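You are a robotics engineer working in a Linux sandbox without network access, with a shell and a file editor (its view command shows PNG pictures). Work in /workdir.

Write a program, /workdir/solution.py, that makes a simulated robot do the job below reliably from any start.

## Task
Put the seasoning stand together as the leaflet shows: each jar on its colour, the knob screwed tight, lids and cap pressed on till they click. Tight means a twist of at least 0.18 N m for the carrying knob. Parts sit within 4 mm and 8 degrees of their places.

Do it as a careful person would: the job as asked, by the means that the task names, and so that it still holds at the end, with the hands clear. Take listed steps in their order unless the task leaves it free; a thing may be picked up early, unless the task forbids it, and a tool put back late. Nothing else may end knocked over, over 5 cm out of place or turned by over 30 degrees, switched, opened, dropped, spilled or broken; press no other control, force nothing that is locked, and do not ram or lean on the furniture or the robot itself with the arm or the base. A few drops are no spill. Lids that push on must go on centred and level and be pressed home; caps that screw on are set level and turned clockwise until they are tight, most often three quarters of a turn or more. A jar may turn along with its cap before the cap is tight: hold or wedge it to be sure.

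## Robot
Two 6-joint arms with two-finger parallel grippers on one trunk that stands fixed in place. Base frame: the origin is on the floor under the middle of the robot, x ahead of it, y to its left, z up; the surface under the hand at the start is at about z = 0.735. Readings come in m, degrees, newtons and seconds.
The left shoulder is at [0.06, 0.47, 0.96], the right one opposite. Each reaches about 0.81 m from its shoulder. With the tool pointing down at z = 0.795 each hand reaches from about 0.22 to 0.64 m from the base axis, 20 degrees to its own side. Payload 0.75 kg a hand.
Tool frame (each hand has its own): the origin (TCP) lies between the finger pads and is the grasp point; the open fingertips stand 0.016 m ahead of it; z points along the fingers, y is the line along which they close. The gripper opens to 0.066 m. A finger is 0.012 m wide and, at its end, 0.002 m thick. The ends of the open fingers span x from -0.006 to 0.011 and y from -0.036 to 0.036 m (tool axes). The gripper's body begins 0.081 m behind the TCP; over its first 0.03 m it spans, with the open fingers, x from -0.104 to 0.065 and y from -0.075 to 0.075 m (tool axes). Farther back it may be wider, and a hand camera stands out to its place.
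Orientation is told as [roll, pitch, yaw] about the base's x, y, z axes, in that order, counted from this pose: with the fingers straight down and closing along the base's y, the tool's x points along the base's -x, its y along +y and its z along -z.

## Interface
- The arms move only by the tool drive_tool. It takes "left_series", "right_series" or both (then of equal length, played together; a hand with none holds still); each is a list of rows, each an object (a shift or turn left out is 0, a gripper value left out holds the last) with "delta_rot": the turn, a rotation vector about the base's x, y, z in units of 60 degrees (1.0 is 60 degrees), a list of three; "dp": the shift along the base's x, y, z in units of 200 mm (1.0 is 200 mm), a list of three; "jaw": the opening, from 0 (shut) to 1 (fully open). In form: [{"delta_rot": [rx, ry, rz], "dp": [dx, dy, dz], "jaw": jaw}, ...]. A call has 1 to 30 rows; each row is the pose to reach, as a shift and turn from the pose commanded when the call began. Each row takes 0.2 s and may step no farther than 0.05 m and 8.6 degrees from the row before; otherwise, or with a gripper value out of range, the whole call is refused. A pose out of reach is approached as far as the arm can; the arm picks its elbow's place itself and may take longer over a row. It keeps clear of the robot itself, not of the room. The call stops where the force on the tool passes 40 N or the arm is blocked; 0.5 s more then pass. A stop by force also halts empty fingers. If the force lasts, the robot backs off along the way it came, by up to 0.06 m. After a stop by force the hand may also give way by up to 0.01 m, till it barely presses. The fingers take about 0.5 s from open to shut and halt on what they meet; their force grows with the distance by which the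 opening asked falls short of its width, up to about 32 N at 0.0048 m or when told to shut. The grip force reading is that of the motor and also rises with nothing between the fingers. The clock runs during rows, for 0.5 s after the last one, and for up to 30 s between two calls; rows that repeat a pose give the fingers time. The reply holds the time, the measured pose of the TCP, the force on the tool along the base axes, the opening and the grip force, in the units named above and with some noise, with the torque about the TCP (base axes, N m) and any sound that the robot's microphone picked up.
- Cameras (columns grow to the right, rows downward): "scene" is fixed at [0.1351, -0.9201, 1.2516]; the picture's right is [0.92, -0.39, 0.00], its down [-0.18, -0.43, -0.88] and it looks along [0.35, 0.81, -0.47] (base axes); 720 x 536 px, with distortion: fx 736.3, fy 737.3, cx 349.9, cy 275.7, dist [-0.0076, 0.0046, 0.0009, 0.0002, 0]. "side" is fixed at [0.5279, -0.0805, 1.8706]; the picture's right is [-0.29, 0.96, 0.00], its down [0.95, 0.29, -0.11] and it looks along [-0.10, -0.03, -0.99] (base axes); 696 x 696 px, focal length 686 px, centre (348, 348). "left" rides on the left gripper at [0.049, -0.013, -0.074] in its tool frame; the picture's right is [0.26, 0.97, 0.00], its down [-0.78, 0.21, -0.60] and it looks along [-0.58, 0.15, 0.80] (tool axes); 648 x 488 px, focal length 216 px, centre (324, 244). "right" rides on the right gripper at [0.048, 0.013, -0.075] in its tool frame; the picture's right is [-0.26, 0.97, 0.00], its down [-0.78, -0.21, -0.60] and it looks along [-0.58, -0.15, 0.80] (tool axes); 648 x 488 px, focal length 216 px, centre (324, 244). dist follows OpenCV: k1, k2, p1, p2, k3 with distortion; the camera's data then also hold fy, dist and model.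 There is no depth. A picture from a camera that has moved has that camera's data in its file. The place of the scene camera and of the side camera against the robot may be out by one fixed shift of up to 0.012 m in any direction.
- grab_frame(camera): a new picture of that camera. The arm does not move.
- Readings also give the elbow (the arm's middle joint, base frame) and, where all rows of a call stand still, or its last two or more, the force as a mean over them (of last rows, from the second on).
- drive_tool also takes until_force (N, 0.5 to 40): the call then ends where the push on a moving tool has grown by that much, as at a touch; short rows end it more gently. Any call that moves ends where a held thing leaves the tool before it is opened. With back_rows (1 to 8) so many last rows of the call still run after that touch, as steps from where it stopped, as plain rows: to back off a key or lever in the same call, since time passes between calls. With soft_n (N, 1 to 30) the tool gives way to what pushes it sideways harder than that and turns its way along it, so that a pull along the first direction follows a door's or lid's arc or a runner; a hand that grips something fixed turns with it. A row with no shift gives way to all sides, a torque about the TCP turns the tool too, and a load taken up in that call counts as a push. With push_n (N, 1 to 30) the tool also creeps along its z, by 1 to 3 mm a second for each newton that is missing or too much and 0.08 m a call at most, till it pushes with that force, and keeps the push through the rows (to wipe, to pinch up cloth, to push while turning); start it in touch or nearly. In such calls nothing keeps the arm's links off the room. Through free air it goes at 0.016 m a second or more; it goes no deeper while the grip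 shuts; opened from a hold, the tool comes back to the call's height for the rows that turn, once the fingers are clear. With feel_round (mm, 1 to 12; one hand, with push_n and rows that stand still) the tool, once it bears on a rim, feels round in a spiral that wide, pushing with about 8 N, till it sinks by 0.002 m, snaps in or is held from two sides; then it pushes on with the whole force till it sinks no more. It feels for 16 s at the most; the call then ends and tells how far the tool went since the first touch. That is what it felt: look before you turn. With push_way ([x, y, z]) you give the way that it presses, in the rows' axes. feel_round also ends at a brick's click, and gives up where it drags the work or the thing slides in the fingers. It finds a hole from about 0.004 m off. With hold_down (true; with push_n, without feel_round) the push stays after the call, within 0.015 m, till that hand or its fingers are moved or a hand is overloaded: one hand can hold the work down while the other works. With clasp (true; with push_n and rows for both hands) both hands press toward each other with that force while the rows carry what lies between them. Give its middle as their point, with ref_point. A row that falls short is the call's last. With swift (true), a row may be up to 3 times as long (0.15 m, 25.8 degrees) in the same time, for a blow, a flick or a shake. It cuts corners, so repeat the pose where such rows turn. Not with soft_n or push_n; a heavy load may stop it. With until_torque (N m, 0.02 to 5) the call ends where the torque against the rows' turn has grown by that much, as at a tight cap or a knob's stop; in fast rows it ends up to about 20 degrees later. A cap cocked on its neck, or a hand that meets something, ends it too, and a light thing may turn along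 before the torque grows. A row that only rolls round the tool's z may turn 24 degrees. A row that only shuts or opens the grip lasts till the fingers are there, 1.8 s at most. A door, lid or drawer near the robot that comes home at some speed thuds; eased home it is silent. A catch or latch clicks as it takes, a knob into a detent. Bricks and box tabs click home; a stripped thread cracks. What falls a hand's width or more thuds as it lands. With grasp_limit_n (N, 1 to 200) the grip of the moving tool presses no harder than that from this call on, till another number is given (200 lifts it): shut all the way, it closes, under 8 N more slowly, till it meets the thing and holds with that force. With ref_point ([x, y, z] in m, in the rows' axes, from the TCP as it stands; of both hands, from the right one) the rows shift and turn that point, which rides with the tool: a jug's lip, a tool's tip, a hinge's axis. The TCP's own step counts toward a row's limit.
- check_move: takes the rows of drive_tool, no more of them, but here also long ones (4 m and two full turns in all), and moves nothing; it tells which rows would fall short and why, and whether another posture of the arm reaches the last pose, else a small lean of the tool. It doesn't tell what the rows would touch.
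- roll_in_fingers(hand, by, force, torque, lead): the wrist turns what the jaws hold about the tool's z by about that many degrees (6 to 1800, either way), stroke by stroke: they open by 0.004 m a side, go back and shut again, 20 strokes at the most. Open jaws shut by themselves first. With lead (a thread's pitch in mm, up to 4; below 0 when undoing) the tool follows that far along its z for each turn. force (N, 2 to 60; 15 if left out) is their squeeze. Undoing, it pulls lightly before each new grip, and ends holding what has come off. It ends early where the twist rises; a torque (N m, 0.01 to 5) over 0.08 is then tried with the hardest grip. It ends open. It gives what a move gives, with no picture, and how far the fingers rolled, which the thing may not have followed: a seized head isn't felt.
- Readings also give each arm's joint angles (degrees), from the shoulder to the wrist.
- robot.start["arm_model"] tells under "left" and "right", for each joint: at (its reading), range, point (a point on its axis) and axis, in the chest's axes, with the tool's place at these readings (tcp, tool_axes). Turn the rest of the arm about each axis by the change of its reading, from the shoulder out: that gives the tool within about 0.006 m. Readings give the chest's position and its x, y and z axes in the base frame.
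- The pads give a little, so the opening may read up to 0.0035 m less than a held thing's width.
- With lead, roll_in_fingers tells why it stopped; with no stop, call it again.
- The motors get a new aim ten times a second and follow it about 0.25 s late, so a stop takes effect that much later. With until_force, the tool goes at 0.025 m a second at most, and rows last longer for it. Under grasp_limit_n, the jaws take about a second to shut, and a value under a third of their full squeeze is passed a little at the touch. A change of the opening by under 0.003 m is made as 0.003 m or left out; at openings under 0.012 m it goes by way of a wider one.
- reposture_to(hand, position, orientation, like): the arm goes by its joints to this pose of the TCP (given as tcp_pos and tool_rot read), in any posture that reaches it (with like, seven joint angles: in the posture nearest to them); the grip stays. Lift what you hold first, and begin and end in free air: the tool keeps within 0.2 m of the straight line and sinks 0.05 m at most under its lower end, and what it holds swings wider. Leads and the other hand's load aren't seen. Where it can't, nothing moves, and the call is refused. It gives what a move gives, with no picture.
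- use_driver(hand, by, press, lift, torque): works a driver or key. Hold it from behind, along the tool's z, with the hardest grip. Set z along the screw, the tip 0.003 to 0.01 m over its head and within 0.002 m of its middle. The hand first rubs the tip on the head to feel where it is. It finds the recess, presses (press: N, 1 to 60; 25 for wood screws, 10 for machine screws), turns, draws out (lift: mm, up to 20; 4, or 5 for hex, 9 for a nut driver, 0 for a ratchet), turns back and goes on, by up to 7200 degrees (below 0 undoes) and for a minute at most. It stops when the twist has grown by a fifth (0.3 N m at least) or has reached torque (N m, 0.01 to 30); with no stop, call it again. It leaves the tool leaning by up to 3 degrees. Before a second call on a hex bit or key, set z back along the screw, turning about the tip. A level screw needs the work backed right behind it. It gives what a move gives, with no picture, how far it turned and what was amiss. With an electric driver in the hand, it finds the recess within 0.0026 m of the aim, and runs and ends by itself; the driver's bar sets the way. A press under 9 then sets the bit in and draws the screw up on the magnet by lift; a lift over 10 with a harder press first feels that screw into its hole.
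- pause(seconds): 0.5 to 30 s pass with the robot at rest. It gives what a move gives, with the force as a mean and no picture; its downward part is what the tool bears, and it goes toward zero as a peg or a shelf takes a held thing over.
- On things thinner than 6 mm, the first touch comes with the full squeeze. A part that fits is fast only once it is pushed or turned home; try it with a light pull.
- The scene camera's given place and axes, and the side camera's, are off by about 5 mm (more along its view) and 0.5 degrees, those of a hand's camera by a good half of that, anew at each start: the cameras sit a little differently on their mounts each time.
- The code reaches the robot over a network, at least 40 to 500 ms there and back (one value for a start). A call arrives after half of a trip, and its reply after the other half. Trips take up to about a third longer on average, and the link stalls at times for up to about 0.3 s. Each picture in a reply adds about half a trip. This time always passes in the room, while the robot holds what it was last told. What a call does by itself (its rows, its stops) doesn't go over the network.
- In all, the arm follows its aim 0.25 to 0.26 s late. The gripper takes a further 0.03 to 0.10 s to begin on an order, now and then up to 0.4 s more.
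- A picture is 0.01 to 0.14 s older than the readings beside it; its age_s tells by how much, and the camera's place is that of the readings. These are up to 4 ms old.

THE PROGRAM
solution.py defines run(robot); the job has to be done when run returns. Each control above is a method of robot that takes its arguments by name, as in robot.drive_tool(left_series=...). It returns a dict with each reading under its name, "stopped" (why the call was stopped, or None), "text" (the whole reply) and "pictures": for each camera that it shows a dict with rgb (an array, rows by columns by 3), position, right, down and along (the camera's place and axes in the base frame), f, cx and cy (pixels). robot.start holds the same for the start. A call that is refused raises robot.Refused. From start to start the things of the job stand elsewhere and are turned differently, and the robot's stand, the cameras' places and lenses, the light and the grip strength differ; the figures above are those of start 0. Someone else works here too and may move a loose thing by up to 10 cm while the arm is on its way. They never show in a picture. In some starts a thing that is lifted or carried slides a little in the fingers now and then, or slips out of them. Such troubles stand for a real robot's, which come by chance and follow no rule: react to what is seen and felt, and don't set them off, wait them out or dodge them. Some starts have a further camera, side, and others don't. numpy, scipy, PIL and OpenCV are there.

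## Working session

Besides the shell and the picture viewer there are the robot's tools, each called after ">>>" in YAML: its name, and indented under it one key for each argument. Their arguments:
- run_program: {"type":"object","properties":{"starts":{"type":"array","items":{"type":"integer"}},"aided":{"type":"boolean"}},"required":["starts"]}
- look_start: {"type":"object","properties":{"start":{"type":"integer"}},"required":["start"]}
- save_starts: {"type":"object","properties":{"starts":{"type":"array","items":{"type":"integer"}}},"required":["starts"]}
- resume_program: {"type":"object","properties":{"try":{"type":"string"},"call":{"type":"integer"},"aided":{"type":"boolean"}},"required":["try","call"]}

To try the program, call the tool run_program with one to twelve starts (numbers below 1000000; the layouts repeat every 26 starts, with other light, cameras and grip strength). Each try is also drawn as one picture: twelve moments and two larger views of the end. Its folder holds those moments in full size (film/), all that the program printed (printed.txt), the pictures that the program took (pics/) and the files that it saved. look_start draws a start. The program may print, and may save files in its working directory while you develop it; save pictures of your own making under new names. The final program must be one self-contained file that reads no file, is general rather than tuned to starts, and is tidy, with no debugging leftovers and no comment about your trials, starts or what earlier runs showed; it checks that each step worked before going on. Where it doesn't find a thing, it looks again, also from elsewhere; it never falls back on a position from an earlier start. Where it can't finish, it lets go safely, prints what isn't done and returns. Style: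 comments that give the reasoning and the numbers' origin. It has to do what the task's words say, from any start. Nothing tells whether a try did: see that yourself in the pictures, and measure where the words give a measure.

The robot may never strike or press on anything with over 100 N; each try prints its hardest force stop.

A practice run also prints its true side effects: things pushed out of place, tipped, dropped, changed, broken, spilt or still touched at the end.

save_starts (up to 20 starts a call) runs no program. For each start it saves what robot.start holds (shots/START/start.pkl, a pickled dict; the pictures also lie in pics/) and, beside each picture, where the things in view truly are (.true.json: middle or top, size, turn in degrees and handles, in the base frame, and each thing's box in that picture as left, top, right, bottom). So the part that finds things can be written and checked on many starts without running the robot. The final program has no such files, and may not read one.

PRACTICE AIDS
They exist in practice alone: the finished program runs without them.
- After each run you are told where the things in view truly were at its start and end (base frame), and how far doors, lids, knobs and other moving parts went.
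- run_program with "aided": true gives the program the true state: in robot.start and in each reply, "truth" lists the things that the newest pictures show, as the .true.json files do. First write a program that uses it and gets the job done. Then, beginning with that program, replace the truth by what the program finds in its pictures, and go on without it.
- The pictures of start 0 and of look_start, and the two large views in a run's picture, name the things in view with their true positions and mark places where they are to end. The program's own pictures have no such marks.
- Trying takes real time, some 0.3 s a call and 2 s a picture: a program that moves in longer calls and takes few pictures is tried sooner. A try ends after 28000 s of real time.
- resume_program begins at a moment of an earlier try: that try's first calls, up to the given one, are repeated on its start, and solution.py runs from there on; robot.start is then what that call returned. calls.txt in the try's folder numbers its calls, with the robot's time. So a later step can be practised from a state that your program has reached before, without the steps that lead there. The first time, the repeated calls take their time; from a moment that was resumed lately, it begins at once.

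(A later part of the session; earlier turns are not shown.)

View /workdir/v/a.png

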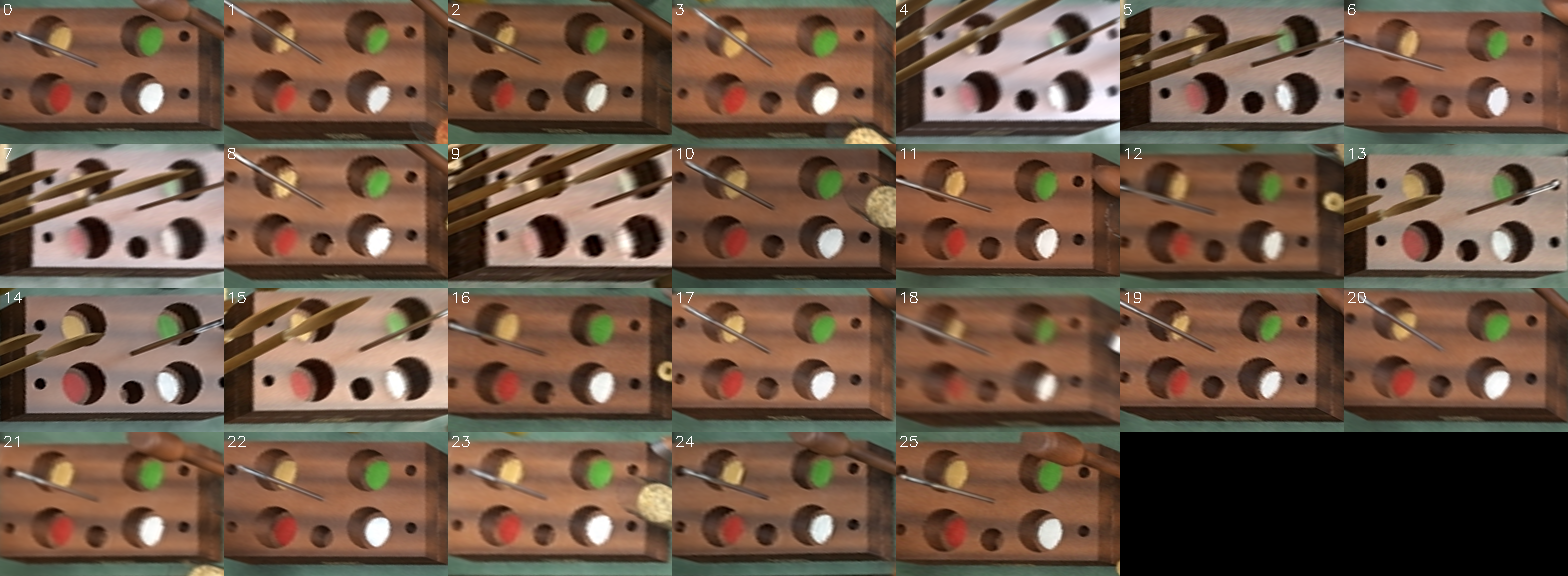

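>>> run_program:
  starts: [152,153,155,159,161,170,164,158,163,169,156,173]
  aided: true

```text
start 152: the program ran to its end; ended at 1242 s after 903 calls; force stops 0; side effects: none; picture: runs/022_start152/film.png
truly, at the start (base frame, m): bamboo spacer middle [0.43, -0.249, 0.76], turned 141.0 degrees; bamboo guard plate middle [0.595, 0.229, 0.763], turned -90.0 degrees; chilli jar middle [0.355, -0.296, 0.77], turned -106.0 degrees; sugar jar middle [0.409, -0.414, 0.78], turned 135.0 degrees; peanut jar middle [0.528, -0.311, 0.78], turned -90.0 degrees; pickle jar middle [0.528, -0.401, 0.78], turned -90.0 degrees; bamboo spoon middle [0.445, 0.319, 0.796], turned -90.0 degrees; bamboo spoon middle [0.445, 0.259, 0.796], turned -90.0 degrees; bamboo spoon middle [0.445, 0.199, 0.796], turned -90.0 degrees; bamboo spoon middle [0.445, 0.139, 0.796], turned -90.0 degrees; toothpick pot middle [0.653, 0.022, 0.78], turned 95.0 degrees; carrying knob middle [0.553, -0.244, 0.76], turned -5.0 degrees; jar lid middle [0.625, -0.131, 0.757], turned -90.0 degrees; jar lid middle [0.649, -0.238, 0.757], turned -7.0 degrees; jar lid middle [0.611, -0.369, 0.757], turned -84.0 degrees; jar lid middle [0.609, -0.446, 0.757], turned 89.0 degrees
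truly, at the end (base frame, m): bamboo guard plate middle [0.479, -0.054, 0.797], turned -91.0 degrees; chilli jar middle [0.445, 0.001, 0.79], turned 165.0 degrees; sugar jar middle [0.444, -0.11, 0.79], turned 163.0 degrees; peanut jar middle [0.514, -0.001, 0.79], turned 11.0 degrees; pickle jar middle [0.512, -0.113, 0.79], turned -35.0 degrees; bamboo spoon middle [0.516, 0.052, 0.806], turned -91.0 degrees; bamboo spoon middle [0.446, 0.053, 0.806], turned -89.0 degrees; bamboo spoon middle [0.442, -0.163, 0.806], turned -91.0 degrees; bamboo spoon middle [0.513, -0.163, 0.806], turned -91.0 degrees; toothpick pot middle [0.434, -0.055, 0.79], turned -33.0 degrees; carrying knob middle [0.479, -0.055, 0.845], turned 125.0 degrees; jar lid middle [0.444, -0.11, 0.83], turned -80.0 degrees; jar lid middle [0.445, 0.001, 0.83], turned 23.0 degrees; jar lid middle [0.512, -0.113, 0.83], turned -46.0 degrees; jar lid middle [0.514, -0.001, 0.83], turned 157.0 degrees; toothpick cap middle [0.434, -0.055, 0.827], turned 24.0 degrees
Setback: the peanut jar has been moved
left []
done 17 calls 903 real 3053 cpu 233

start 153: the program ran to its end; ended at 1427 s after 958 calls; force stops 0; side effects: none; picture: runs/022_start153/film.png
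truly, at the start (base frame, m): bamboo spacer middle [0.381, -0.24, 0.75], turned -145.0 degrees; bamboo guard plate middle [0.595, 0.229, 0.763], turned -90.0 degrees; chilli jar middle [0.368, -0.35, 0.77], turned -129.0 degrees; sugar jar middle [0.431, -0.542, 0.76], turned 3.0 degrees; peanut jar middle [0.454, -0.25, 0.78], turned 174.0 degrees; pickle jar middle [0.528, -0.401, 0.78], turned -90.0 degrees; bamboo spoon middle [0.445, 0.319, 0.796], turned -90.0 degrees; bamboo spoon middle [0.445, 0.259, 0.796], turned -90.0 degrees; bamboo spoon middle [0.445, 0.199, 0.796], turned -90.0 degrees; bamboo spoon middle [0.445, 0.139, 0.796], turned -90.0 degrees; toothpick pot middle [0.655, 0.006, 0.78], turned 36.0 degrees; carrying knob middle [0.559, -0.232, 0.76], turned 110.0 degrees; jar lid middle [0.607, -0.122, 0.757], turned 160.0 degrees; jar lid middle [0.625, -0.221, 0.757], turned -90.0 degrees; jar lid middle [0.574, -0.328, 0.757], turned 174.0 degrees; jar lid middle [0.636, -0.441, 0.757], turned -135.0 degrees
truly, at the end (base frame, m): bamboo spacer middle [0.478, -0.059, 0.78], turned -97.0 degrees; bamboo guard plate middle [0.479, -0.059, 0.797], turned -89.0 degrees; chilli jar middle [0.441, -0.003, 0.79], turned 147.0 degrees; sugar jar middle [0.444, -0.116, 0.79], turned 151.0 degrees; peanut jar middle [0.51, -0.001, 0.79], turned -174.0 degrees; pickle jar middle [0.513, -0.114, 0.79], turned -33.0 degrees; bamboo spoon middle [0.439, 0.049, 0.806], turned -87.0 degrees; bamboo spoon middle [0.509, 0.051, 0.806], turned -89.0 degrees; bamboo spoon middle [0.445, -0.167, 0.806], turned -87.0 degrees; bamboo spoon middle [0.515, -0.165, 0.806], turned -89.0 degrees; toothpick pot middle [0.432, -0.061, 0.79], turned -64.0 degrees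; carrying knob middle [0.478, -0.059, 0.845], turned -108.0 degrees; jar lid middle [0.444, -0.116, 0.83], turned 147.0 degrees; jar lid middle [0.441, -0.003, 0.83], turned -62.0 degrees; jar lid middle [0.51, -0.001, 0.83], turned -125.0 degrees; jar lid middle [0.513, -0.114, 0.83], turned -92.0 degrees
left []
done 17 calls 958 real 3177 cpu 224

start 155: the program ran to its end; ended at 1310 s after 920 calls; force stops 0; side effects: none; picture: runs/022_start155/film.png
truly, at the start (base frame, m): bamboo spacer middle [0.4, -0.23, 0.76], turned 133.0 degrees; bamboo guard plate middle [0.595, 0.229, 0.763], turned -90.0 degrees; chilli jar middle [0.36, -0.296, 0.77], turned -151.0 degrees; sugar jar middle [0.437, -0.463, 0.78], turned -3.0 degrees; peanut jar middle [0.528, -0.311, 0.78], turned -90.0 degrees; pickle jar middle [0.511, -0.445, 0.78], turned 94.0 degrees; bamboo spoon middle [0.445, 0.319, 0.796], turned -90.0 degrees; bamboo spoon middle [0.445, 0.259, 0.796], turned -90.0 degrees; bamboo spoon middle [0.445, 0.199, 0.796], turned -90.0 degrees; bamboo spoon middle [0.445, 0.139, 0.796], turned -90.0 degrees; toothpick pot middle [0.657, 0.052, 0.78], turned -47.0 degrees; carrying knob middle [0.51, -0.231, 0.79], turned -90.0 degrees; jar lid middle [0.625, -0.131, 0.757], turned -90.0 degrees; jar lid middle [0.631, -0.211, 0.757], turned -121.0 degrees; jar lid middle [0.625, -0.311, 0.757], turned -90.0 degrees; jar lid middle [0.602, -0.418, 0.757], turned -106.0 degrees
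truly, at the end (base frame, m): bamboo spacer middle [0.483, -0.056, 0.78], turned 131.0 degrees; bamboo guard plate middle [0.483, -0.057, 0.797], turned -90.0 degrees; chilli jar middle [0.448, -0.002, 0.79], turned -104.0 degrees; sugar jar middle [0.448, -0.114, 0.79], turned 43.0 degrees; peanut jar middle [0.516, 0.0, 0.79], turned -41.0 degrees; pickle jar middle [0.517, -0.114, 0.79], turned 166.0 degrees; bamboo spoon middle [0.447, 0.052, 0.806], turned -89.0 degrees; bamboo spoon middle [0.517, 0.052, 0.806], turned -90.0 degrees; bamboo spoon middle [0.447, -0.166, 0.806], turned -90.0 degrees; bamboo spoon middle [0.517, -0.164, 0.806], turned -90.0 degrees; toothpick pot middle [0.436, -0.058, 0.79], turned -118.0 degrees; carrying knob middle [0.482, -0.057, 0.845], turned -84.0 degrees; jar lid middle [0.448, -0.114, 0.83], turned -80.0 degrees; jar lid middle [0.448, -0.002, 0.83], turned -86.0 degrees; jar lid middle [0.517, -0.114, 0.83], turned -65.0 degrees; jar lid middle [0.516, 0.0, 0.83], turned -39.0 degrees
left []
done 17 calls 920 real 3055 cpu 213

start 159: the program ran to its end; ended at 1324 s after 851 calls; force stops 0; side effects: none; picture: runs/022_start159/film.png
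truly, at the start (base frame, m): bamboo spacer middle [0.539, -0.298, 0.76], turned 65.0 degrees; bamboo guard plate middle [0.595, 0.229, 0.763], turned -90.0 degrees; chilli jar middle [0.455, -0.276, 0.78], turned -16.0 degrees; sugar jar middle [0.454, -0.459, 0.78], turned -159.0 degrees; peanut jar middle [0.356, -0.207, 0.77], turned -116.0 degrees; pickle jar middle [0.528, -0.401, 0.78], turned -90.0 degrees; bamboo spoon middle [0.445, 0.319, 0.796], turned -90.0 degrees; bamboo spoon middle [0.445, 0.259, 0.796], turned -90.0 degrees; bamboo spoon middle [0.445, 0.199, 0.796], turned -90.0 degrees; bamboo spoon middle [0.445, 0.139, 0.796], turned -90.0 degrees; toothpick pot middle [0.613, -0.036, 0.78], turned -72.0 degrees; carrying knob middle [0.55, -0.235, 0.76], turned -166.0 degrees; jar lid middle [0.618, -0.142, 0.757], turned 28.0 degrees; jar lid middle [0.625, -0.221, 0.757], turned -90.0 degrees; jar lid middle [0.649, -0.312, 0.757], turned 0.0 degrees; jar lid middle [0.612, -0.446, 0.757], turned -150.0 degrees
truly, at the end (base frame, m): bamboo spacer middle [0.484, -0.055, 0.78], turned 85.0 degrees; bamboo guard plate middle [0.484, -0.055, 0.797], turned -91.0 degrees; chilli jar middle [0.448, 0.001, 0.79], turned -32.0 degrees; sugar jar middle [0.449, -0.11, 0.79], turned -125.0 degrees; peanut jar middle [0.52, 0.0, 0.79], turned -97.0 degrees; pickle jar middle [0.519, -0.111, 0.79], turned -20.0 degrees; bamboo spoon middle [0.449, 0.055, 0.807], turned -91.0 degrees; bamboo spoon middle [0.519, 0.053, 0.806], turned -91.0 degrees; bamboo spoon middle [0.448, -0.163, 0.806], turned -90.0 degrees; bamboo spoon middle [0.518, -0.162, 0.806], turned -90.0 degrees; toothpick pot middle [0.438, -0.055, 0.79], turned 164.0 degrees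; carrying knob middle [0.483, -0.054, 0.845], turned 122.0 degrees; jar lid middle [0.449, -0.11, 0.83], turned 36.0 degrees; jar lid middle [0.448, 0.001, 0.83], turned -56.0 degrees; jar lid middle [0.519, -0.111, 0.83], turned 20.0 degrees; jar lid middle [0.52, 0.0, 0.83], turned -176.0 degrees
left []
done 17 calls 851 real 3053 cpu 213

start 161: the program ran to its end; ended at 1397 s after 892 calls; force stops 0; side effects: none; picture: runs/022_start161/film.png
truly, at the start (base frame, m): bamboo spacer middle [0.491, -0.22, 0.76], turned 40.0 degrees; bamboo guard plate middle [0.595, 0.229, 0.763], turned -90.0 degrees; chilli jar middle [0.343, -0.257, 0.77], turned -78.0 degrees; sugar jar middle [0.405, -0.436, 0.78], turned 107.0 degrees; peanut jar middle [0.543, -0.326, 0.78], turned -34.0 degrees; pickle jar middle [0.522, -0.428, 0.78], turned -86.0 degrees; bamboo spoon middle [0.445, 0.319, 0.796], turned -90.0 degrees; bamboo spoon middle [0.445, 0.259, 0.796], turned -90.0 degrees; bamboo spoon middle [0.445, 0.199, 0.796], turned -90.0 degrees; bamboo spoon middle [0.445, 0.139, 0.796], turned -90.0 degrees; toothpick pot middle [0.702, 0.152, 0.77], turned 177.0 degrees; carrying knob middle [0.559, -0.225, 0.76], turned 128.0 degrees; jar lid middle [0.625, -0.131, 0.757], turned -90.0 degrees; jar lid middle [0.625, -0.221, 0.757], turned -90.0 degrees; jar lid middle [0.625, -0.311, 0.757], turned -90.0 degrees; jar lid middle [0.642, -0.449, 0.757], turned -21.0 degrees
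truly, at the end (base frame, m): bamboo spacer middle [0.475, -0.061, 0.78], turned 65.0 degrees; bamboo guard plate middle [0.474, -0.061, 0.797], turned -93.0 degrees; chilli jar middle [0.443, -0.003, 0.79], turned -79.0 degrees; sugar jar middle [0.438, -0.116, 0.79], turned 136.0 degrees; peanut jar middle [0.513, -0.006, 0.79], turned 11.0 degrees; pickle jar middle [0.508, -0.119, 0.79], turned -6.0 degrees; bamboo spoon middle [0.515, 0.045, 0.806], turned -94.0 degrees; bamboo spoon middle [0.447, 0.048, 0.806], turned -92.0 degrees; bamboo spoon middle [0.435, -0.168, 0.806], turned -92.0 degrees; bamboo spoon middle [0.504, -0.172, 0.806], turned -93.0 degrees; toothpick pot middle [0.43, -0.058, 0.79], turned 61.0 degrees; carrying knob middle [0.475, -0.061, 0.845], turned 169.0 degrees; jar lid middle [0.438, -0.116, 0.83], turned -90.0 degrees; jar lid middle [0.443, -0.003, 0.83], turned -58.0 degrees; jar lid middle [0.508, -0.119, 0.83], turned -62.0 degrees; jar lid middle [0.513, -0.006, 0.83], turned 68.0 degrees
Setback: the lid 4 isn't seen where it was
left []
done 17 calls 892 real 3100 cpu 223

start 170: the program ran to its end; ended at 1418 s after 873 calls; force stops 0; side effects: none; picture: runs/022_start170/film.png
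truly, at the start (base frame, m): bamboo spacer middle [0.44, -0.178, 0.76], turned -90.0 degrees; bamboo guard plate middle [0.595, 0.279, 0.763], turned -90.0 degrees; chilli jar middle [0.324, -0.208, 0.76], turned 83.0 degrees; sugar jar middle [0.407, -0.364, 0.78], turned -133.0 degrees; peanut jar middle [0.493, -0.26, 0.78], turned -174.0 degrees; pickle jar middle [0.553, -0.343, 0.78], turned 47.0 degrees; bamboo spoon middle [0.445, 0.369, 0.796], turned -90.0 degrees; bamboo spoon middle [0.445, 0.309, 0.796], turned -90.0 degrees; bamboo spoon middle [0.445, 0.249, 0.796], turned -90.0 degrees; bamboo spoon middle [0.445, 0.189, 0.796], turned -90.0 degrees; toothpick pot middle [0.703, 0.18, 0.77], turned 143.0 degrees; carrying knob middle [0.534, -0.169, 0.76], turned -24.0 degrees; jar lid middle [0.603, -0.092, 0.757], turned 161.0 degrees; jar lid middle [0.625, -0.171, 0.757], turned -90.0 degrees; jar lid middle [0.625, -0.261, 0.757], turned -90.0 degrees; jar lid middle [0.519, -0.435, 0.755], turned -155.0 degrees
truly, at the end (base frame, m): bamboo spacer middle [0.473, -0.009, 0.78], turned -89.0 degrees; bamboo guard plate middle [0.473, -0.008, 0.797], turned -91.0 degrees; chilli jar middle [0.437, 0.047, 0.79], turned -29.0 degrees; sugar jar middle [0.436, -0.064, 0.79], turned -104.0 degrees; peanut jar middle [0.507, 0.047, 0.79], turned -150.0 degrees; pickle jar middle [0.506, -0.066, 0.79], turned 103.0 degrees; bamboo spoon middle [0.437, 0.1, 0.806], turned -91.0 degrees; bamboo spoon middle [0.508, 0.1, 0.806], turned -90.0 degrees; bamboo spoon middle [0.435, -0.117, 0.806], turned -90.0 degrees; bamboo spoon middle [0.505, -0.118, 0.806], turned -90.0 degrees; toothpick pot middle [0.427, -0.01, 0.79], turned 33.0 degrees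; carrying knob middle [0.472, -0.009, 0.845], turned 145.0 degrees; jar lid middle [0.507, 0.047, 0.83], turned -162.0 degrees; jar lid middle [0.436, -0.064, 0.83], turned -76.0 degrees; jar lid middle [0.437, 0.047, 0.83], turned -60.0 degrees; jar lid middle [0.506, -0.066, 0.83], turned -64.0 degrees
left []
done 17 calls 873 real 3176 cpu 221

start 164: the program ran to its end; ended at 1264 s after 896 calls; force stops 0; side effects: none; picture: runs/022_start164/film.png
truly, at the start (base frame, m): bamboo spacer middle [0.448, -0.234, 0.76], turned -4.0 degrees; bamboo guard plate middle [0.595, 0.229, 0.763], turned -90.0 degrees; chilli jar middle [0.44, -0.311, 0.78], turned -90.0 degrees; sugar jar middle [0.425, -0.444, 0.78], turned 5.0 degrees; peanut jar middle [0.326, -0.224, 0.76], turned -96.0 degrees; pickle jar middle [0.523, -0.341, 0.78], turned -163.0 degrees; bamboo spoon middle [0.445, 0.319, 0.796], turned -90.0 degrees; bamboo spoon middle [0.445, 0.259, 0.796], turned -90.0 degrees; bamboo spoon middle [0.445, 0.199, 0.796], turned -90.0 degrees; bamboo spoon middle [0.445, 0.139, 0.796], turned -90.0 degrees; toothpick pot middle [0.643, 0.025, 0.78], turned -2.0 degrees; carrying knob middle [0.51, -0.231, 0.79], turned -90.0 degrees; jar lid middle [0.625, -0.131, 0.757], turned -90.0 degrees; jar lid middle [0.625, -0.221, 0.757], turned -90.0 degrees; jar lid middle [0.621, -0.334, 0.757], turned -3.0 degrees; jar lid middle [0.587, -0.448, 0.757], turned -81.0 degrees
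truly, at the end (base frame, m): bamboo spacer middle [0.468, -0.065, 0.78], turned 86.0 degrees; bamboo guard plate middle [0.468, -0.065, 0.797], turned -92.0 degrees; chilli jar middle [0.432, -0.008, 0.79], turned -125.0 degrees; sugar jar middle [0.431, -0.121, 0.79], turned 49.0 degrees; peanut jar middle [0.503, -0.011, 0.79], turned -60.0 degrees; pickle jar middle [0.501, -0.121, 0.79], turned -97.0 degrees; bamboo spoon middle [0.435, 0.044, 0.806], turned -91.0 degrees; bamboo spoon middle [0.504, 0.043, 0.806], turned -92.0 degrees; bamboo spoon middle [0.43, -0.172, 0.806], turned -92.0 degrees; bamboo spoon middle [0.499, -0.174, 0.806], turned -91.0 degrees; toothpick pot middle [0.421, -0.065, 0.79], turned -158.0 degrees; carrying knob middle [0.467, -0.065, 0.845], turned -95.0 degrees; jar lid middle [0.431, -0.121, 0.83], turned -74.0 degrees; jar lid middle [0.432, -0.008, 0.83], turned -59.0 degrees; jar lid middle [0.501, -0.121, 0.83], turned 23.0 degrees; jar lid middle [0.503, -0.011, 0.83], turned -37.0 degrees
left []
done 17 calls 896 real 2991 cpu 216

start 158: the program ran to its end; ended at 1298 s after 885 calls; force stops 0; side effects: none; picture: runs/022_start158/film.png
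truly, at the start (base frame, m): bamboo spacer middle [0.377, -0.146, 0.75], turned 29.0 degrees; bamboo guard plate middle [0.595, 0.329, 0.763], turned -90.0 degrees; chilli jar middle [0.422, -0.211, 0.78], turned -21.0 degrees; sugar jar middle [0.33, -0.338, 0.76], turned -95.0 degrees; peanut jar middle [0.553, -0.197, 0.78], turned 160.0 degrees; pickle jar middle [0.539, -0.332, 0.78], turned -161.0 degrees; bamboo spoon middle [0.445, 0.419, 0.796], turned -90.0 degrees; bamboo spoon middle [0.445, 0.359, 0.796], turned -90.0 degrees; bamboo spoon middle [0.445, 0.299, 0.796], turned -90.0 degrees; bamboo spoon middle [0.445, 0.239, 0.796], turned -90.0 degrees; toothpick pot middle [0.597, 0.09, 0.78], turned -74.0 degrees; carrying knob middle [0.51, -0.131, 0.79], turned -90.0 degrees; jar lid middle [0.602, -0.038, 0.757], turned -176.0 degrees; jar lid middle [0.625, -0.121, 0.757], turned -90.0 degrees; jar lid middle [0.625, -0.211, 0.757], turned -90.0 degrees; jar lid middle [0.623, -0.364, 0.757], turned -136.0 degrees
truly, at the end (base frame, m): bamboo spacer middle [0.476, 0.049, 0.78], turned 74.0 degrees; bamboo guard plate middle [0.475, 0.049, 0.797], turned -92.0 degrees; chilli jar middle [0.443, 0.106, 0.79], turned -71.0 degrees; sugar jar middle [0.441, -0.006, 0.79], turned 143.0 degrees; peanut jar middle [0.511, 0.105, 0.79], turned 174.0 degrees; pickle jar middle [0.509, -0.008, 0.79], turned -112.0 degrees; bamboo spoon middle [0.438, -0.057, 0.806], turned -95.0 degrees; bamboo spoon middle [0.444, 0.158, 0.806], turned -92.0 degrees; bamboo spoon middle [0.513, 0.157, 0.806], turned -91.0 degrees; bamboo spoon middle [0.509, -0.058, 0.806], turned -92.0 degrees; toothpick pot middle [0.431, 0.05, 0.79], turned -15.0 degrees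; carrying knob middle [0.476, 0.05, 0.845], turned -96.0 degrees; jar lid middle [0.511, 0.105, 0.83], turned -90.0 degrees; jar lid middle [0.443, 0.106, 0.83], turned -77.0 degrees; jar lid middle [0.441, -0.006, 0.83], turned -66.0 degrees; jar lid middle [0.509, -0.008, 0.83], turned -103.0 degrees
Setback: the chilli jar isn't seen where it was
left []
done 17 calls 885 real 3074 cpu 215

start 163: the program ran to its end; ended at 1341 s after 798 calls; force stops 0; side effects: none; picture: runs/022_start163/film.png
truly, at the start (base frame, m): bamboo spacer middle [0.342, -0.016, 0.75], turned 13.0 degrees; bamboo guard plate middle [0.595, 0.429, 0.763], turned -90.0 degrees; chilli jar middle [0.45, -0.128, 0.78], turned -33.0 degrees; sugar jar middle [0.448, -0.304, 0.774], turned -59.0 degrees; peanut jar middle [0.528, -0.111, 0.78], turned -90.0 degrees; pickle jar middle [0.528, -0.201, 0.78], turned -90.0 degrees; bamboo spoon middle [0.445, 0.519, 0.796], turned -90.0 degrees; bamboo spoon middle [0.445, 0.459, 0.796], turned -90.0 degrees; bamboo spoon middle [0.445, 0.399, 0.796], turned -90.0 degrees; bamboo spoon middle [0.445, 0.339, 0.796], turned -90.0 degrees; toothpick pot middle [0.607, 0.191, 0.78], turned 175.0 degrees; carrying knob middle [0.51, -0.031, 0.79], turned -90.0 degrees; jar lid middle [0.605, 0.128, 0.757], turned 64.0 degrees; jar lid middle [0.596, -0.033, 0.757], turned -6.0 degrees; jar lid middle [0.625, -0.111, 0.757], turned -90.0 degrees; jar lid middle [0.617, -0.221, 0.757], turned -122.0 degrees
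truly, at the end (base frame, m): bamboo spacer middle [0.481, 0.143, 0.78], turned 29.0 degrees; bamboo guard plate middle [0.481, 0.144, 0.797], turned -90.0 degrees; chilli jar middle [0.447, 0.2, 0.79], turned 2.0 degrees; sugar jar middle [0.447, 0.087, 0.79], turned 70.0 degrees; peanut jar middle [0.515, 0.2, 0.79], turned -94.0 degrees; pickle jar middle [0.516, 0.087, 0.79], turned 4.0 degrees; bamboo spoon middle [0.516, 0.036, 0.806], turned -92.0 degrees; bamboo spoon middle [0.447, 0.25, 0.806], turned -90.0 degrees; bamboo spoon middle [0.517, 0.251, 0.806], turned -90.0 degrees; bamboo spoon middle [0.446, 0.036, 0.806], turned -90.0 degrees; toothpick pot middle [0.436, 0.143, 0.79], turned -157.0 degrees; carrying knob middle [0.481, 0.143, 0.845], turned -94.0 degrees; jar lid middle [0.515, 0.2, 0.83], turned 5.0 degrees; jar lid middle [0.516, 0.087, 0.83], turned -1.0 degrees; jar lid middle [0.447, 0.087, 0.83], turned -70.0 degrees; jar lid middle [0.447, 0.2, 0.83], turned -66.0 degrees
left []
done 17 calls 798 real 3067 cpu 204

start 169: the program ran to its end; ended at 1222 s after 854 calls; force stops 0; side effects: none; picture: runs/022_start169/film.png
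truly, at the start (base frame, m): bamboo spacer middle [0.394, -0.273, 0.75], turned 110.0 degrees; bamboo guard plate middle [0.645, 0.179, 0.763], turned -90.0 degrees; chilli jar middle [0.494, -0.394, 0.78], turned 175.0 degrees; sugar jar middle [0.452, -0.519, 0.78], turned 35.0 degrees; peanut jar middle [0.578, -0.361, 0.78], turned -90.0 degrees; pickle jar middle [0.564, -0.441, 0.78], turned -17.0 degrees; bamboo spoon middle [0.495, 0.269, 0.796], turned -90.0 degrees; bamboo spoon middle [0.495, 0.209, 0.796], turned -90.0 degrees; bamboo spoon middle [0.495, 0.149, 0.796], turned -90.0 degrees; bamboo spoon middle [0.495, 0.089, 0.796], turned -90.0 degrees; toothpick pot middle [0.665, -0.043, 0.78], turned -105.0 degrees; carrying knob middle [0.582, -0.283, 0.76], turned 11.0 degrees; jar lid middle [0.675, -0.181, 0.757], turned -90.0 degrees; jar lid middle [0.675, -0.271, 0.757], turned -90.0 degrees; jar lid middle [0.681, -0.386, 0.757], turned -63.0 degrees; jar lid middle [0.644, -0.532, 0.756], turned -16.0 degrees
truly, at the end (base frame, m): bamboo spacer middle [0.531, -0.108, 0.78], turned 97.0 degrees; bamboo guard plate middle [0.531, -0.108, 0.797], turned -92.0 degrees; chilli jar middle [0.496, -0.052, 0.79], turned 174.0 degrees; sugar jar middle [0.493, -0.164, 0.79], turned 83.0 degrees; peanut jar middle [0.566, -0.053, 0.79], turned 13.0 degrees; pickle jar middle [0.563, -0.167, 0.79], turned 55.0 degrees; bamboo spoon middle [0.569, -0.002, 0.806], turned -93.0 degrees; bamboo spoon middle [0.498, 0.001, 0.806], turned -93.0 degrees; bamboo spoon middle [0.492, -0.216, 0.806], turned -92.0 degrees; bamboo spoon middle [0.562, -0.218, 0.806], turned -92.0 degrees; toothpick pot middle [0.485, -0.106, 0.79], turned 73.0 degrees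; carrying knob middle [0.53, -0.108, 0.845], turned 168.0 degrees; jar lid middle [0.493, -0.164, 0.83], turned -106.0 degrees; jar lid middle [0.496, -0.052, 0.83], turned -66.0 degrees; jar lid middle [0.563, -0.167, 0.83], turned -35.0 degrees; jar lid middle [0.566, -0.053, 0.83], turned 33.0 degrees
left []
done 17 calls 854 real 3091 cpu 216

start 156: the program ran to its end; ended at 1028 s after 641 calls; force stops 0; side effects: sn peanut is still touched; picture: runs/022_start156/film.png
truly, at the start (base frame, m): bamboo spacer middle [0.375, -0.25, 0.745], turned -82.0 degrees; bamboo guard plate middle [0.595, 0.229, 0.763], turned -90.0 degrees; chilli jar middle [0.419, -0.31, 0.78], turned -52.0 degrees; sugar jar middle [0.405, -0.473, 0.78], turned 106.0 degrees; peanut jar middle [0.528, -0.311, 0.78], turned -90.0 degrees; pickle jar middle [0.524, -0.414, 0.78], turned -74.0 degrees; bamboo spoon middle [0.445, 0.319, 0.796], turned -90.0 degrees; bamboo spoon middle [0.445, 0.259, 0.796], turned -90.0 degrees; bamboo spoon middle [0.445, 0.199, 0.796], turned -90.0 degrees; bamboo spoon middle [0.445, 0.139, 0.796], turned -90.0 degrees; toothpick pot middle [0.61, 0.044, 0.78], turned -162.0 degrees; carrying knob middle [0.51, -0.231, 0.79], turned -90.0 degrees; jar lid middle [0.602, -0.13, 0.757], turned -179.0 degrees; jar lid middle [0.648, -0.24, 0.757], turned -89.0 degrees; jar lid middle [0.625, -0.311, 0.757], turned -90.0 degrees; jar lid middle [0.643, -0.468, 0.757], turned -154.0 degrees
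truly, at the end (base frame, m): bamboo spacer middle [0.477, -0.057, 0.78], turned 45.0 degrees; bamboo guard plate middle [0.477, -0.057, 0.797], turned -93.0 degrees; chilli jar middle [0.419, -0.31, 0.78], turned -52.0 degrees; sugar jar middle [0.405, -0.473, 0.78], turned 106.0 degrees; peanut jar middle [0.517, -0.003, 0.79], turned -168.0 degrees; pickle jar middle [0.524, -0.414, 0.78], turned -74.0 degrees; bamboo spoon middle [0.445, 0.319, 0.796], turned -90.0 degrees; bamboo spoon middle [0.445, 0.259, 0.796], turned -90.0 degrees; bamboo spoon middle [0.445, 0.199, 0.796], turned -90.0 degrees; bamboo spoon middle [0.445, 0.139, 0.796], turned -90.0 degrees; toothpick pot middle [0.287, -0.061, 0.77], turned 167.0 degrees; carrying knob middle [0.476, -0.057, 0.845], turned -88.0 degrees; jar lid middle [0.334, 0.002, 0.747], turned -125.0 degrees; jar lid middle [0.648, -0.24, 0.757], turned -89.0 degrees; jar lid middle [0.625, -0.311, 0.757], turned -90.0 degrees; jar lid middle [0.643, -0.468, 0.757], turned -154.0 degrees
Setback: the peanut jar slipped out of the fingers
Setback: the peanut jar doesn't go in
Setback: the fingers didn't close on the peanut jar as they should
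Setback: the fingers didn't close on the peanut jar as they should
Setback: the peanut jar slipped out of the fingers
olution.py", line 2302, in g
    r=f(*a,**k)
  File "solution.py", line 2176, in bring
    recover(world, trouble, goal)
    ~~~~~~~^^^^^^^^^^^^^^^^^^^^^^
  File "solution.py", line 2301, in g
    if before: before(*a,**k)
               ~~~~~~^^^^^^^^
  File "solution.py", line 2318, in _rec
    if len(STAT)>5: raise KeyboardInterrupt
                    ^^^^^^^^^^^^^^^^^^^^^^^
KeyboardInterrupt

done 3 calls 641 real 2727 cpu 218

start 173: the program ran to its end; ended at 1295 s after 896 calls; force stops 0; side effects: none; picture: runs/022_start173/film.png
truly, at the start (base frame, m): bamboo spacer middle [0.369, -0.24, 0.75], turned 7.0 degrees; bamboo guard plate middle [0.595, 0.229, 0.763], turned -90.0 degrees; chilli jar middle [0.332, -0.325, 0.76], turned -93.0 degrees; sugar jar middle [0.437, -0.503, 0.774], turned 132.0 degrees; peanut jar middle [0.539, -0.314, 0.78], turned 107.0 degrees; pickle jar middle [0.543, -0.452, 0.78], turned -86.0 degrees; bamboo spoon middle [0.445, 0.319, 0.796], turned -90.0 degrees; bamboo spoon middle [0.445, 0.259, 0.796], turned -90.0 degrees; bamboo spoon middle [0.445, 0.199, 0.796], turned -90.0 degrees; bamboo spoon middle [0.445, 0.139, 0.796], turned -90.0 degrees; toothpick pot middle [0.601, 0.024, 0.78], turned 20.0 degrees; carrying knob middle [0.559, -0.235, 0.76], turned -13.0 degrees; jar lid middle [0.634, -0.13, 0.757], turned 13.0 degrees; jar lid middle [0.62, -0.214, 0.757], turned 167.0 degrees; jar lid middle [0.625, -0.311, 0.757], turned -90.0 degrees; jar lid middle [0.645, -0.469, 0.757], turned -104.0 degrees
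truly, at the end (base frame, m): bamboo spacer middle [0.478, -0.057, 0.78], turned 23.0 degrees; bamboo guard plate middle [0.478, -0.056, 0.797], turned -89.0 degrees; chilli jar middle [0.442, -0.001, 0.79], turned 117.0 degrees; sugar jar middle [0.443, -0.115, 0.79], turned -167.0 degrees; peanut jar middle [0.511, -0.001, 0.79], turned 137.0 degrees; pickle jar middle [0.513, -0.113, 0.79], turned -27.0 degrees; bamboo spoon middle [0.439, 0.05, 0.806], turned -88.0 degrees; bamboo spoon middle [0.509, 0.053, 0.806], turned -88.0 degrees; bamboo spoon middle [0.444, -0.166, 0.806], turned -88.0 degrees; bamboo spoon middle [0.514, -0.164, 0.806], turned -89.0 degrees; toothpick pot middle [0.432, -0.058, 0.79], turned -58.0 degrees; carrying knob middle [0.477, -0.057, 0.845], turned -54.0 degrees; jar lid middle [0.443, -0.115, 0.83], turned 15.0 degrees; jar lid middle [0.442, -0.001, 0.83], turned -179.0 degrees; jar lid middle [0.513, -0.113, 0.83], turned -65.0 degrees; jar lid middle [0.511, -0.001, 0.83], turned -24.0 degrees
left []
done 17 calls 896 real 2978 cpu 221
```

```bash
cd /workdir && cat ev.sh lg.sh && grep -n "BRING peanut" runs/022_start156/log.txt && awk '/BRING peanut/{f=1} f' runs/022_start156/log.txt | grep -v "look \|^[0-9]*    > heard" | cut -c1-210 | head -150
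```

```text
#!/bin/bash
# ev.sh RUN [to] : compact events
awk -v b=${2:-9999} -v a=${3:-0} '$1<=b && $1>=a' /workdir/runs/$1/log.txt | grep -E "^[0-9]+ (TAKE|RECOVER|EARLY [a-z]|  DONE|   STOP|   >|  press|LOCATE .* False|Trace)" | grep -v "heard: snap" | sed -E 's/ +/ /g; s/\. / /g; s/\.\]/]/g; s/\[ /[/g; s/ tilt \[0 0\]//; s/stopped in row //; s/\(the readings.*//; s/; the commanded.*//; s/ op [0-9]+//; s/ at\[0 0 / @/; s/\| base foot/|B/; s/approached as far as the arm can//; s/TRUE d/T/; s/ yaw -?[0-9]+\.0$//' | cut -c1-${W:-135}
#!/bin/bash
# lg.sh RUN [from to] [all]
f=/workdir/runs/$1/log.txt
if [ -z "$2" ]; then grep -E "^[0-9]+ (TAKE|RECOVER|EARLY|  DONE|   STOP|   >|  press)" $f | cut -c1-${W:-170}
else awk -v a=$2 -v b=$3 '$1>=a && $1<=b' $f | cut -c1-${W:-170}; fi
171:340 BRING peanut jar
340 BRING peanut jar
340 TAKE peanut jar(z1.0): right at[ 0.  0. 58.] pitch 0 q[ 17.  39.  79.   3.  63. -12.] op 66 cost 5.4 to [ 290. -180.  735.] z1.0
349   held foot [ 3.3  0.4 65.5] axis [ -0.3  -0.6 -89.4] 0.0486
349   carry cost 0.1 q [ 51.  21. 115.   1.  45.  14.] op 66
357   DONE peanut jar foot [-182.9 -124.4  -10.2] tilt [0.5 0.4] | base foot [-5.4 -2.1  0. ] tilt [0. 0.] yaw -2.1  TRUE d[-5.  0.  0.] tilt 0 yaw -84.0
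357 TAKE peanut jar(z1.0): left at[ 0.  0. 58.] pitch 35 q[-71.  58.  51.   9.  38. -19.] op 66 cost 3.5 to [517.  -5. 758.] z1.0
369   held foot [36.   0.1 56.9] axis [-35.  -0. -55.] 0.0491
369   carry cost 0.9 q [-44.  49.  64. -11.  34.  13.] op 66
370    STOP stopped in row 5 (left hand): the held thing left the tool; the commanded pose is now the measured one
370 RECOVER the peanut jar slipped out of the fingers ['peanut jar']
381   best peanut jar 0.44
387   best peanut jar 0.41
387 LOCATE peanut jar True [ 230. -175.  761.] axis [1.0, 0.06, 0.02]  TRUE d[-1.  0. -1.] tilt 90 yaw -84.0
387 TAKE peanut jar(z0.0): right at[ 0.  0. 58.] pitch 62 q[ 45.  34. 105.  23.  64.  30.] op 66 cost 8.6 to [290. 215. 760.] z0.0
397   held foot [55.6  0.1 34.1] axis [-63.5  -0.  -26.5] 0.0491
397   carry cost 1.8 q [ 67.  61.  50.  10.  43. 152.] op 66
405   DONE peanut jar foot [-212.9  266.2   16.3] tilt [  3.9 -85.7] | base foot [-5.3 -2.   0. ] tilt [0. 0.] yaw -2.1  TRUE d[-5. 13. -2.] tilt 90 yaw -178.0
405 TAKE peanut jar(z0.0): left at[ 0.  0. 58.] pitch 42 q[-60.  58.  67.   9. 104.  32.] op 66 cost 4.2 to [518.  -4. 758.] z1.0
418   held foot [41.6  0.7 52.1] axis [-42.   -0.7 -48. ] 0.0491
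418   carry cost 1.3 q [-45.  47.  73.  -7.  20.   5.] op 66
422     hover [-0.3  0.7  4. ] tilt [-0.2 -0.6]
423       sunk [-0.2  0.6 -4.9] F [-5.  4.  2.]
424   in plate [-1.   0.8 -4.8] foot [41.5  1.1 52.5] axis [-41.8  -1.  -48.1]
438     hover [-0.4  1.   4.1] tilt [ 0.1 -0.3]
439       sunk [ 2.3 -0.3  1.1] F [-2.  2.  5.]
440       circled 1.5 [ 0.6 -0.4  1.1] F [-2.  4.  6.]
441       circled 3.0 [ 0.7 -1.3  1. ] F [-4.  4.  6.]
442       circled 4.5 [ 0.3 -1.   0.9] F [-5.  6.  5.]
453     hover [-1.5 -0.7  2.3] tilt [0.4 0.1]
454       sunk [ 0.5 -1.8  1. ] F [-6.  6.  5.]
455       circled 1.5 [ 0.7 -0.9  1. ] F [ 0. -0.  6.]
456       circled 3.0 [ 1.  -1.5  1. ] F [-6.  6.  6.]
457       circled 4.5 [ 0.9 -1.8  0.9] F [-3.  4.  4.]
471     hover [-1.5 -0.4  2.5] tilt [ 0.3 -0.2]
472       sunk [-0.3 -0.5  1. ] F [-5.  5.  7.]
473       circled 1.5 [-0.2 -0.5  0.9] F [-2.  3.  7.]
474       circled 3.0 [-0.   0.1  1. ] F [-5.  5.  6.]
475       circled 4.5 [-0.1  0.5  1. ] F [-4.  5.  5.]
487     hover [-1.2 -0.1  2.3] tilt [-0.1  0.2]
488       sunk [0.6 0.1 0.8] F [-2.  3.  4.]
489       circled 1.5 [-0.2  1.5  0.6] F [-6.  8.  3.]
490       circled 3.0 [0.1 0.5 0.5] F [-0.  2.  4.]
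491       circled 4.5 [0.2 0.2 0.4] F [-1.  1.  4.]
498     hover [-0.  -0.1  6.6] tilt [-0.5  0.1]
499       sunk [ 0.7 -1.7  1.1] F [ 1. -1.  3.]
500       circled 1.5 [-0.4 -0.5  0.9] F [-4.  6.  5.]
501       circled 3.0 [-0.4  0.6  0.5] F [-4.  6.  6.]
502       circled 4.5 [-0.6 -0.1  0.7] F [-3.  3.  4.]
516     hover [-0.6  0.8  3.7] tilt [-0.1 -0.2]
517       sunk [ 1.  -0.1  0.7] F [-2.  2.  4.]
518       circled 1.5 [ 1.  -0.4  0.6] F [-4.  5.  7.]
519       circled 3.0 [ 1.2 -0.4  0.6] F [-3.  4.  5.]
520       circled 4.5 [ 1.3 -1.1  0.4] F [-4.  5.  6.]
523 RECOVER the peanut jar doesn't go in []
524   carry cost 1.2 q [-65.  59.  54.  -9.  27.   9.] op 66
532   DONE peanut jar foot [-143.7 -119.8    5.5] tilt [ 2.3 -2.1] | base foot [-7.  -1.9  0. ] tilt [0. 0.] yaw -1.7  TRUE d[ -1.  -8. -15.] tilt 180 yaw -108.0
532 TAKE peanut jar(z1.0): left at[ 0.  0. 65.] pitch 42 q[-68.  58.  50.   6.  36. -14.] op 66 cost 4.1 to [515.  -3. 758.] z1.0
542 RECOVER the fingers didn't close on the peanut jar as they should ['peanut jar']
551   best peanut jar 0.53
551 LOCATE peanut jar True [ 335. -185.  786.] axis [-0.1, -0.03, 0.99]  TRUE d[ -5.  -1. -16.] tilt 180 yaw -107.0
551 TAKE peanut jar(z1.0): left at[ 0.  0. 65.] pitch 35 q[-67.  63.  37.  -0.  46.   6.] op 66 cost 4.3 to [515.  -3. 758.] z1.0
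562 RECOVER the fingers didn't close on the peanut jar as they should ['peanut jar']
571   best peanut jar 0.52
571 LOCATE peanut jar True [ 332. -187.  783.] axis [0.03, 0.06, 1.0]  TRUE d[ -2.   1. -13.] tilt 180 yaw -107.0
571 TAKE peanut jar(z1.0): left at[ 0.  0. 65.] pitch 46 q[-68.  56.  59.  12.  20. -22.] op 66 cost 4.8 to [515.  -3. 758.] z1.0
583   held foot [48.4  0.7 55.1] axis [-45.7  -0.4 -44.3] 0.0488
583   carry cost 1.4 q [-41.  46.  76. -45.  21.  52.] op 66
591     hover [-0.6  0.5  3.1] tilt [ 0.7 -1.4]
592       sunk [ 0.5 -0.5 -1.4] F [-0.  0.  2.]
593       sunk [ 0.7 -0.6 -3.1] F [ 1. -1.  2.]
594    STOP stopped in row 8 (left hand): the held thing left the tool; the commanded pose is now the measured one
594 RECOVER the peanut jar slipped out of the fingers ['peanut jar']
606   best peanut jar 0.39
606 LOCATE peanut jar True [516.  -4. 807.] axis [-0.05, 0.4, 0.92]  TRUE d[ -6.   0. -12.] tilt 164 yaw -124.0
606 TAKE peanut jar(z0.9): left at[ 0.  0. 65.] pitch 28 q[-46.  44.  74.  13.  24. -57.] op 66 cost 3.7 to [515.  -3. 758.] z1.0
615   held foot [36.2  0.3 65.5] axis [-30.6   0.1 -59.4] 0.0486
615   carry cost 0.7 q [-42.  51.  57. -16.  45.  27.] op 66
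627     hover [-0.9 -0.7  5.5] tilt [ 0.3 -0.4]
628       sunk [-1.1 -0.2 -1.7] F [-8.  7. -0.]
629       sunk [ 0.2 -1.1 -2.2] F [-3.  4. -0.]
630       circled 1.5 [ -1.9   4.5 -11.2] F [ 2. -0.  0.]
632   in plate [ -0.9   0.7 -11.2] foot [32.7 -0.2 67. ] axis [-26.6   0.5 -63.4]
637     hover [-0.1 -0.9  5.6] tilt [-0.4  0.5]
638       sunk [ 1.  -0.4  0.9] F [-6.  6.  3.]
639       circled 1.5 [0.9 0.8 0.5] F [ 2.  0. 10.]
640       circled 3.0 [ 2.2 -0.4  0.9] F [ 1. -0.  8.]
641    STOP stopped in row 13 (left hand): the held thing left the tool; the commanded pose is now the measured one
641 RECOVER the peanut jar slipped out of the fingers ['peanut jar']
641 Traceback (most recent call last):
  File "solution.py", line 2166, in bring
    carry.set_down()
    ~~~~~~~~~~~~~~^^
  File "solution.py", line 2302, in g
    r=f(*a,**k)
  File "solution.py", line 1616, in set_down
    self.enter(mouth)
    ~~~~~~~~~~^^^^^^^
  File "solution.py", line 2302, in g
    r=f(*a,**k)
  File "solution.py", line 1569, in enter
    self.circle(mouth.place + aside, radius)
    ~~~~~~~~~~~^^^^^^^^^^^^^^^^^^^^^^^^^^^^^
  File "solution.py", line 2302, in g
    r=f(*a,**k)
  File "solution.py", line 1547, in circle
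    feel_load(arm)
    ~~~~~~~~~^^^^^
  File "solution.py", line 1395, in feel_load
    raise Missed(f"the {arm.held.name} slipped out of the fingers", arm.held)
<run_path>.Missed: the peanut jar slipped out of the fingers

During handling of the above exception, another exception occurred:

Traceback (most recent call last):
  File "solution.py", line 2346, in run
    steps=leaflet(W); assemble(W,steps,_DONE); withdraw(W)
                      ~~~~~~~~^^^^^^^^^^^^^^^
  File "solution.py", line 2197, in assemble
    thing = bring(world, [part for part in parts if part not in done], goal)
  File "solution.py", line 2302, in g
    r=f(*a,**k)
  File "solution.py", line 2176, in bring
    recover(world, trouble, goal)
    ~~~~~~~^^^^^^^^^^^^^^^^^^^^^^
  File "solution.py", line 2301, in g
    if before: before(*a,**k)
               ~~~~~~^^^^^^^^
  File "solution.py", line 2318, in _rec
    if len(STAT)>5: raise KeyboardInterrupt
                    ^^^^^^^^^^^^^^^^^^^^^^^
KeyboardInterrupt
```

View /workdir/runs/022_start156/film.png

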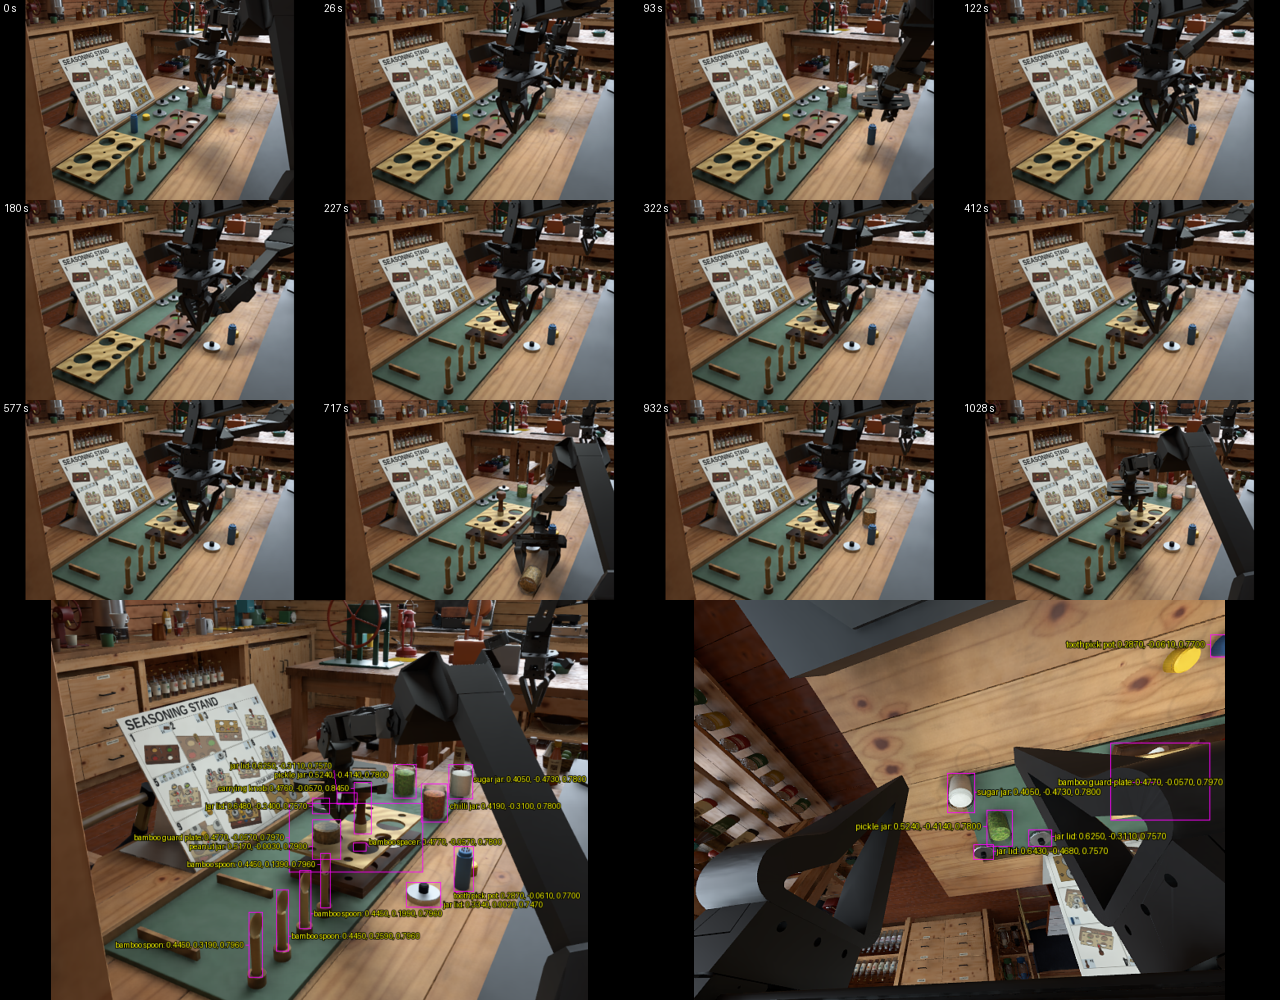

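```bash
cd /workdir && grep -H "RECOVER" runs/0{17,18,19,20,21,22}_*/log.txt | sed 's#runs/##; s#/log.txt:# #' | cut -c1-130 | grep -i "slipped"; cat mont.py; python mont.py 022_start156 "(376,398)" 4
```

```text
020_start113 279 RECOVER the peanut jar slipped out of the fingers ['peanut jar']
020_start125 746 RECOVER the spoon 3 slipped out of the fingers ['spoon 3']
021_start142 112 RECOVER the knob slipped out of the fingers ['knob']
021_start149 307 RECOVER the peanut jar slipped out of the fingers ['peanut jar']
022_start156 370 RECOVER the peanut jar slipped out of the fingers ['peanut jar']
022_start156 594 RECOVER the peanut jar slipped out of the fingers ['peanut jar']
022_start156 641 RECOVER the peanut jar slipped out of the fingers ['peanut jar']
import sys,glob,cv2,numpy as np
d=sorted(glob.glob('/workdir/runs/'+sys.argv[1]))[-1]; fs=sorted(glob.glob(d+'/s*.jpg'))
sel=eval(sys.argv[2]) if len(sys.argv)>2 else None
if isinstance(sel,slice): fs=fs[sel]
elif isinstance(sel,tuple): fs=[f for f in fs if sel[0]<=int(f[-8:-4])<=sel[1]]
elif sel: fs=[f for f in fs if int(f[-8:-4]) in sel]
n=int(sys.argv[3]) if len(sys.argv)>3 else 3
ims=[cv2.imread(f) for f in fs]; print(len(ims)); ims+=[0*ims[0]]*(-len(ims)%n)
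M=np.vstack([np.hstack(ims[i:i+n]) for i in range(0,len(ims),n)]); k=min(1,1800/M.shape[1],1800/M.shape[0])
cv2.imwrite('/workdir/v/a.png',cv2.resize(M,None,fx=k,fy=k,interpolation=cv2.INTER_AREA))
10grep: runs/017_*/log.txt: No such file or directory
grep: runs/019_*/log.txt: No such file or directory
```

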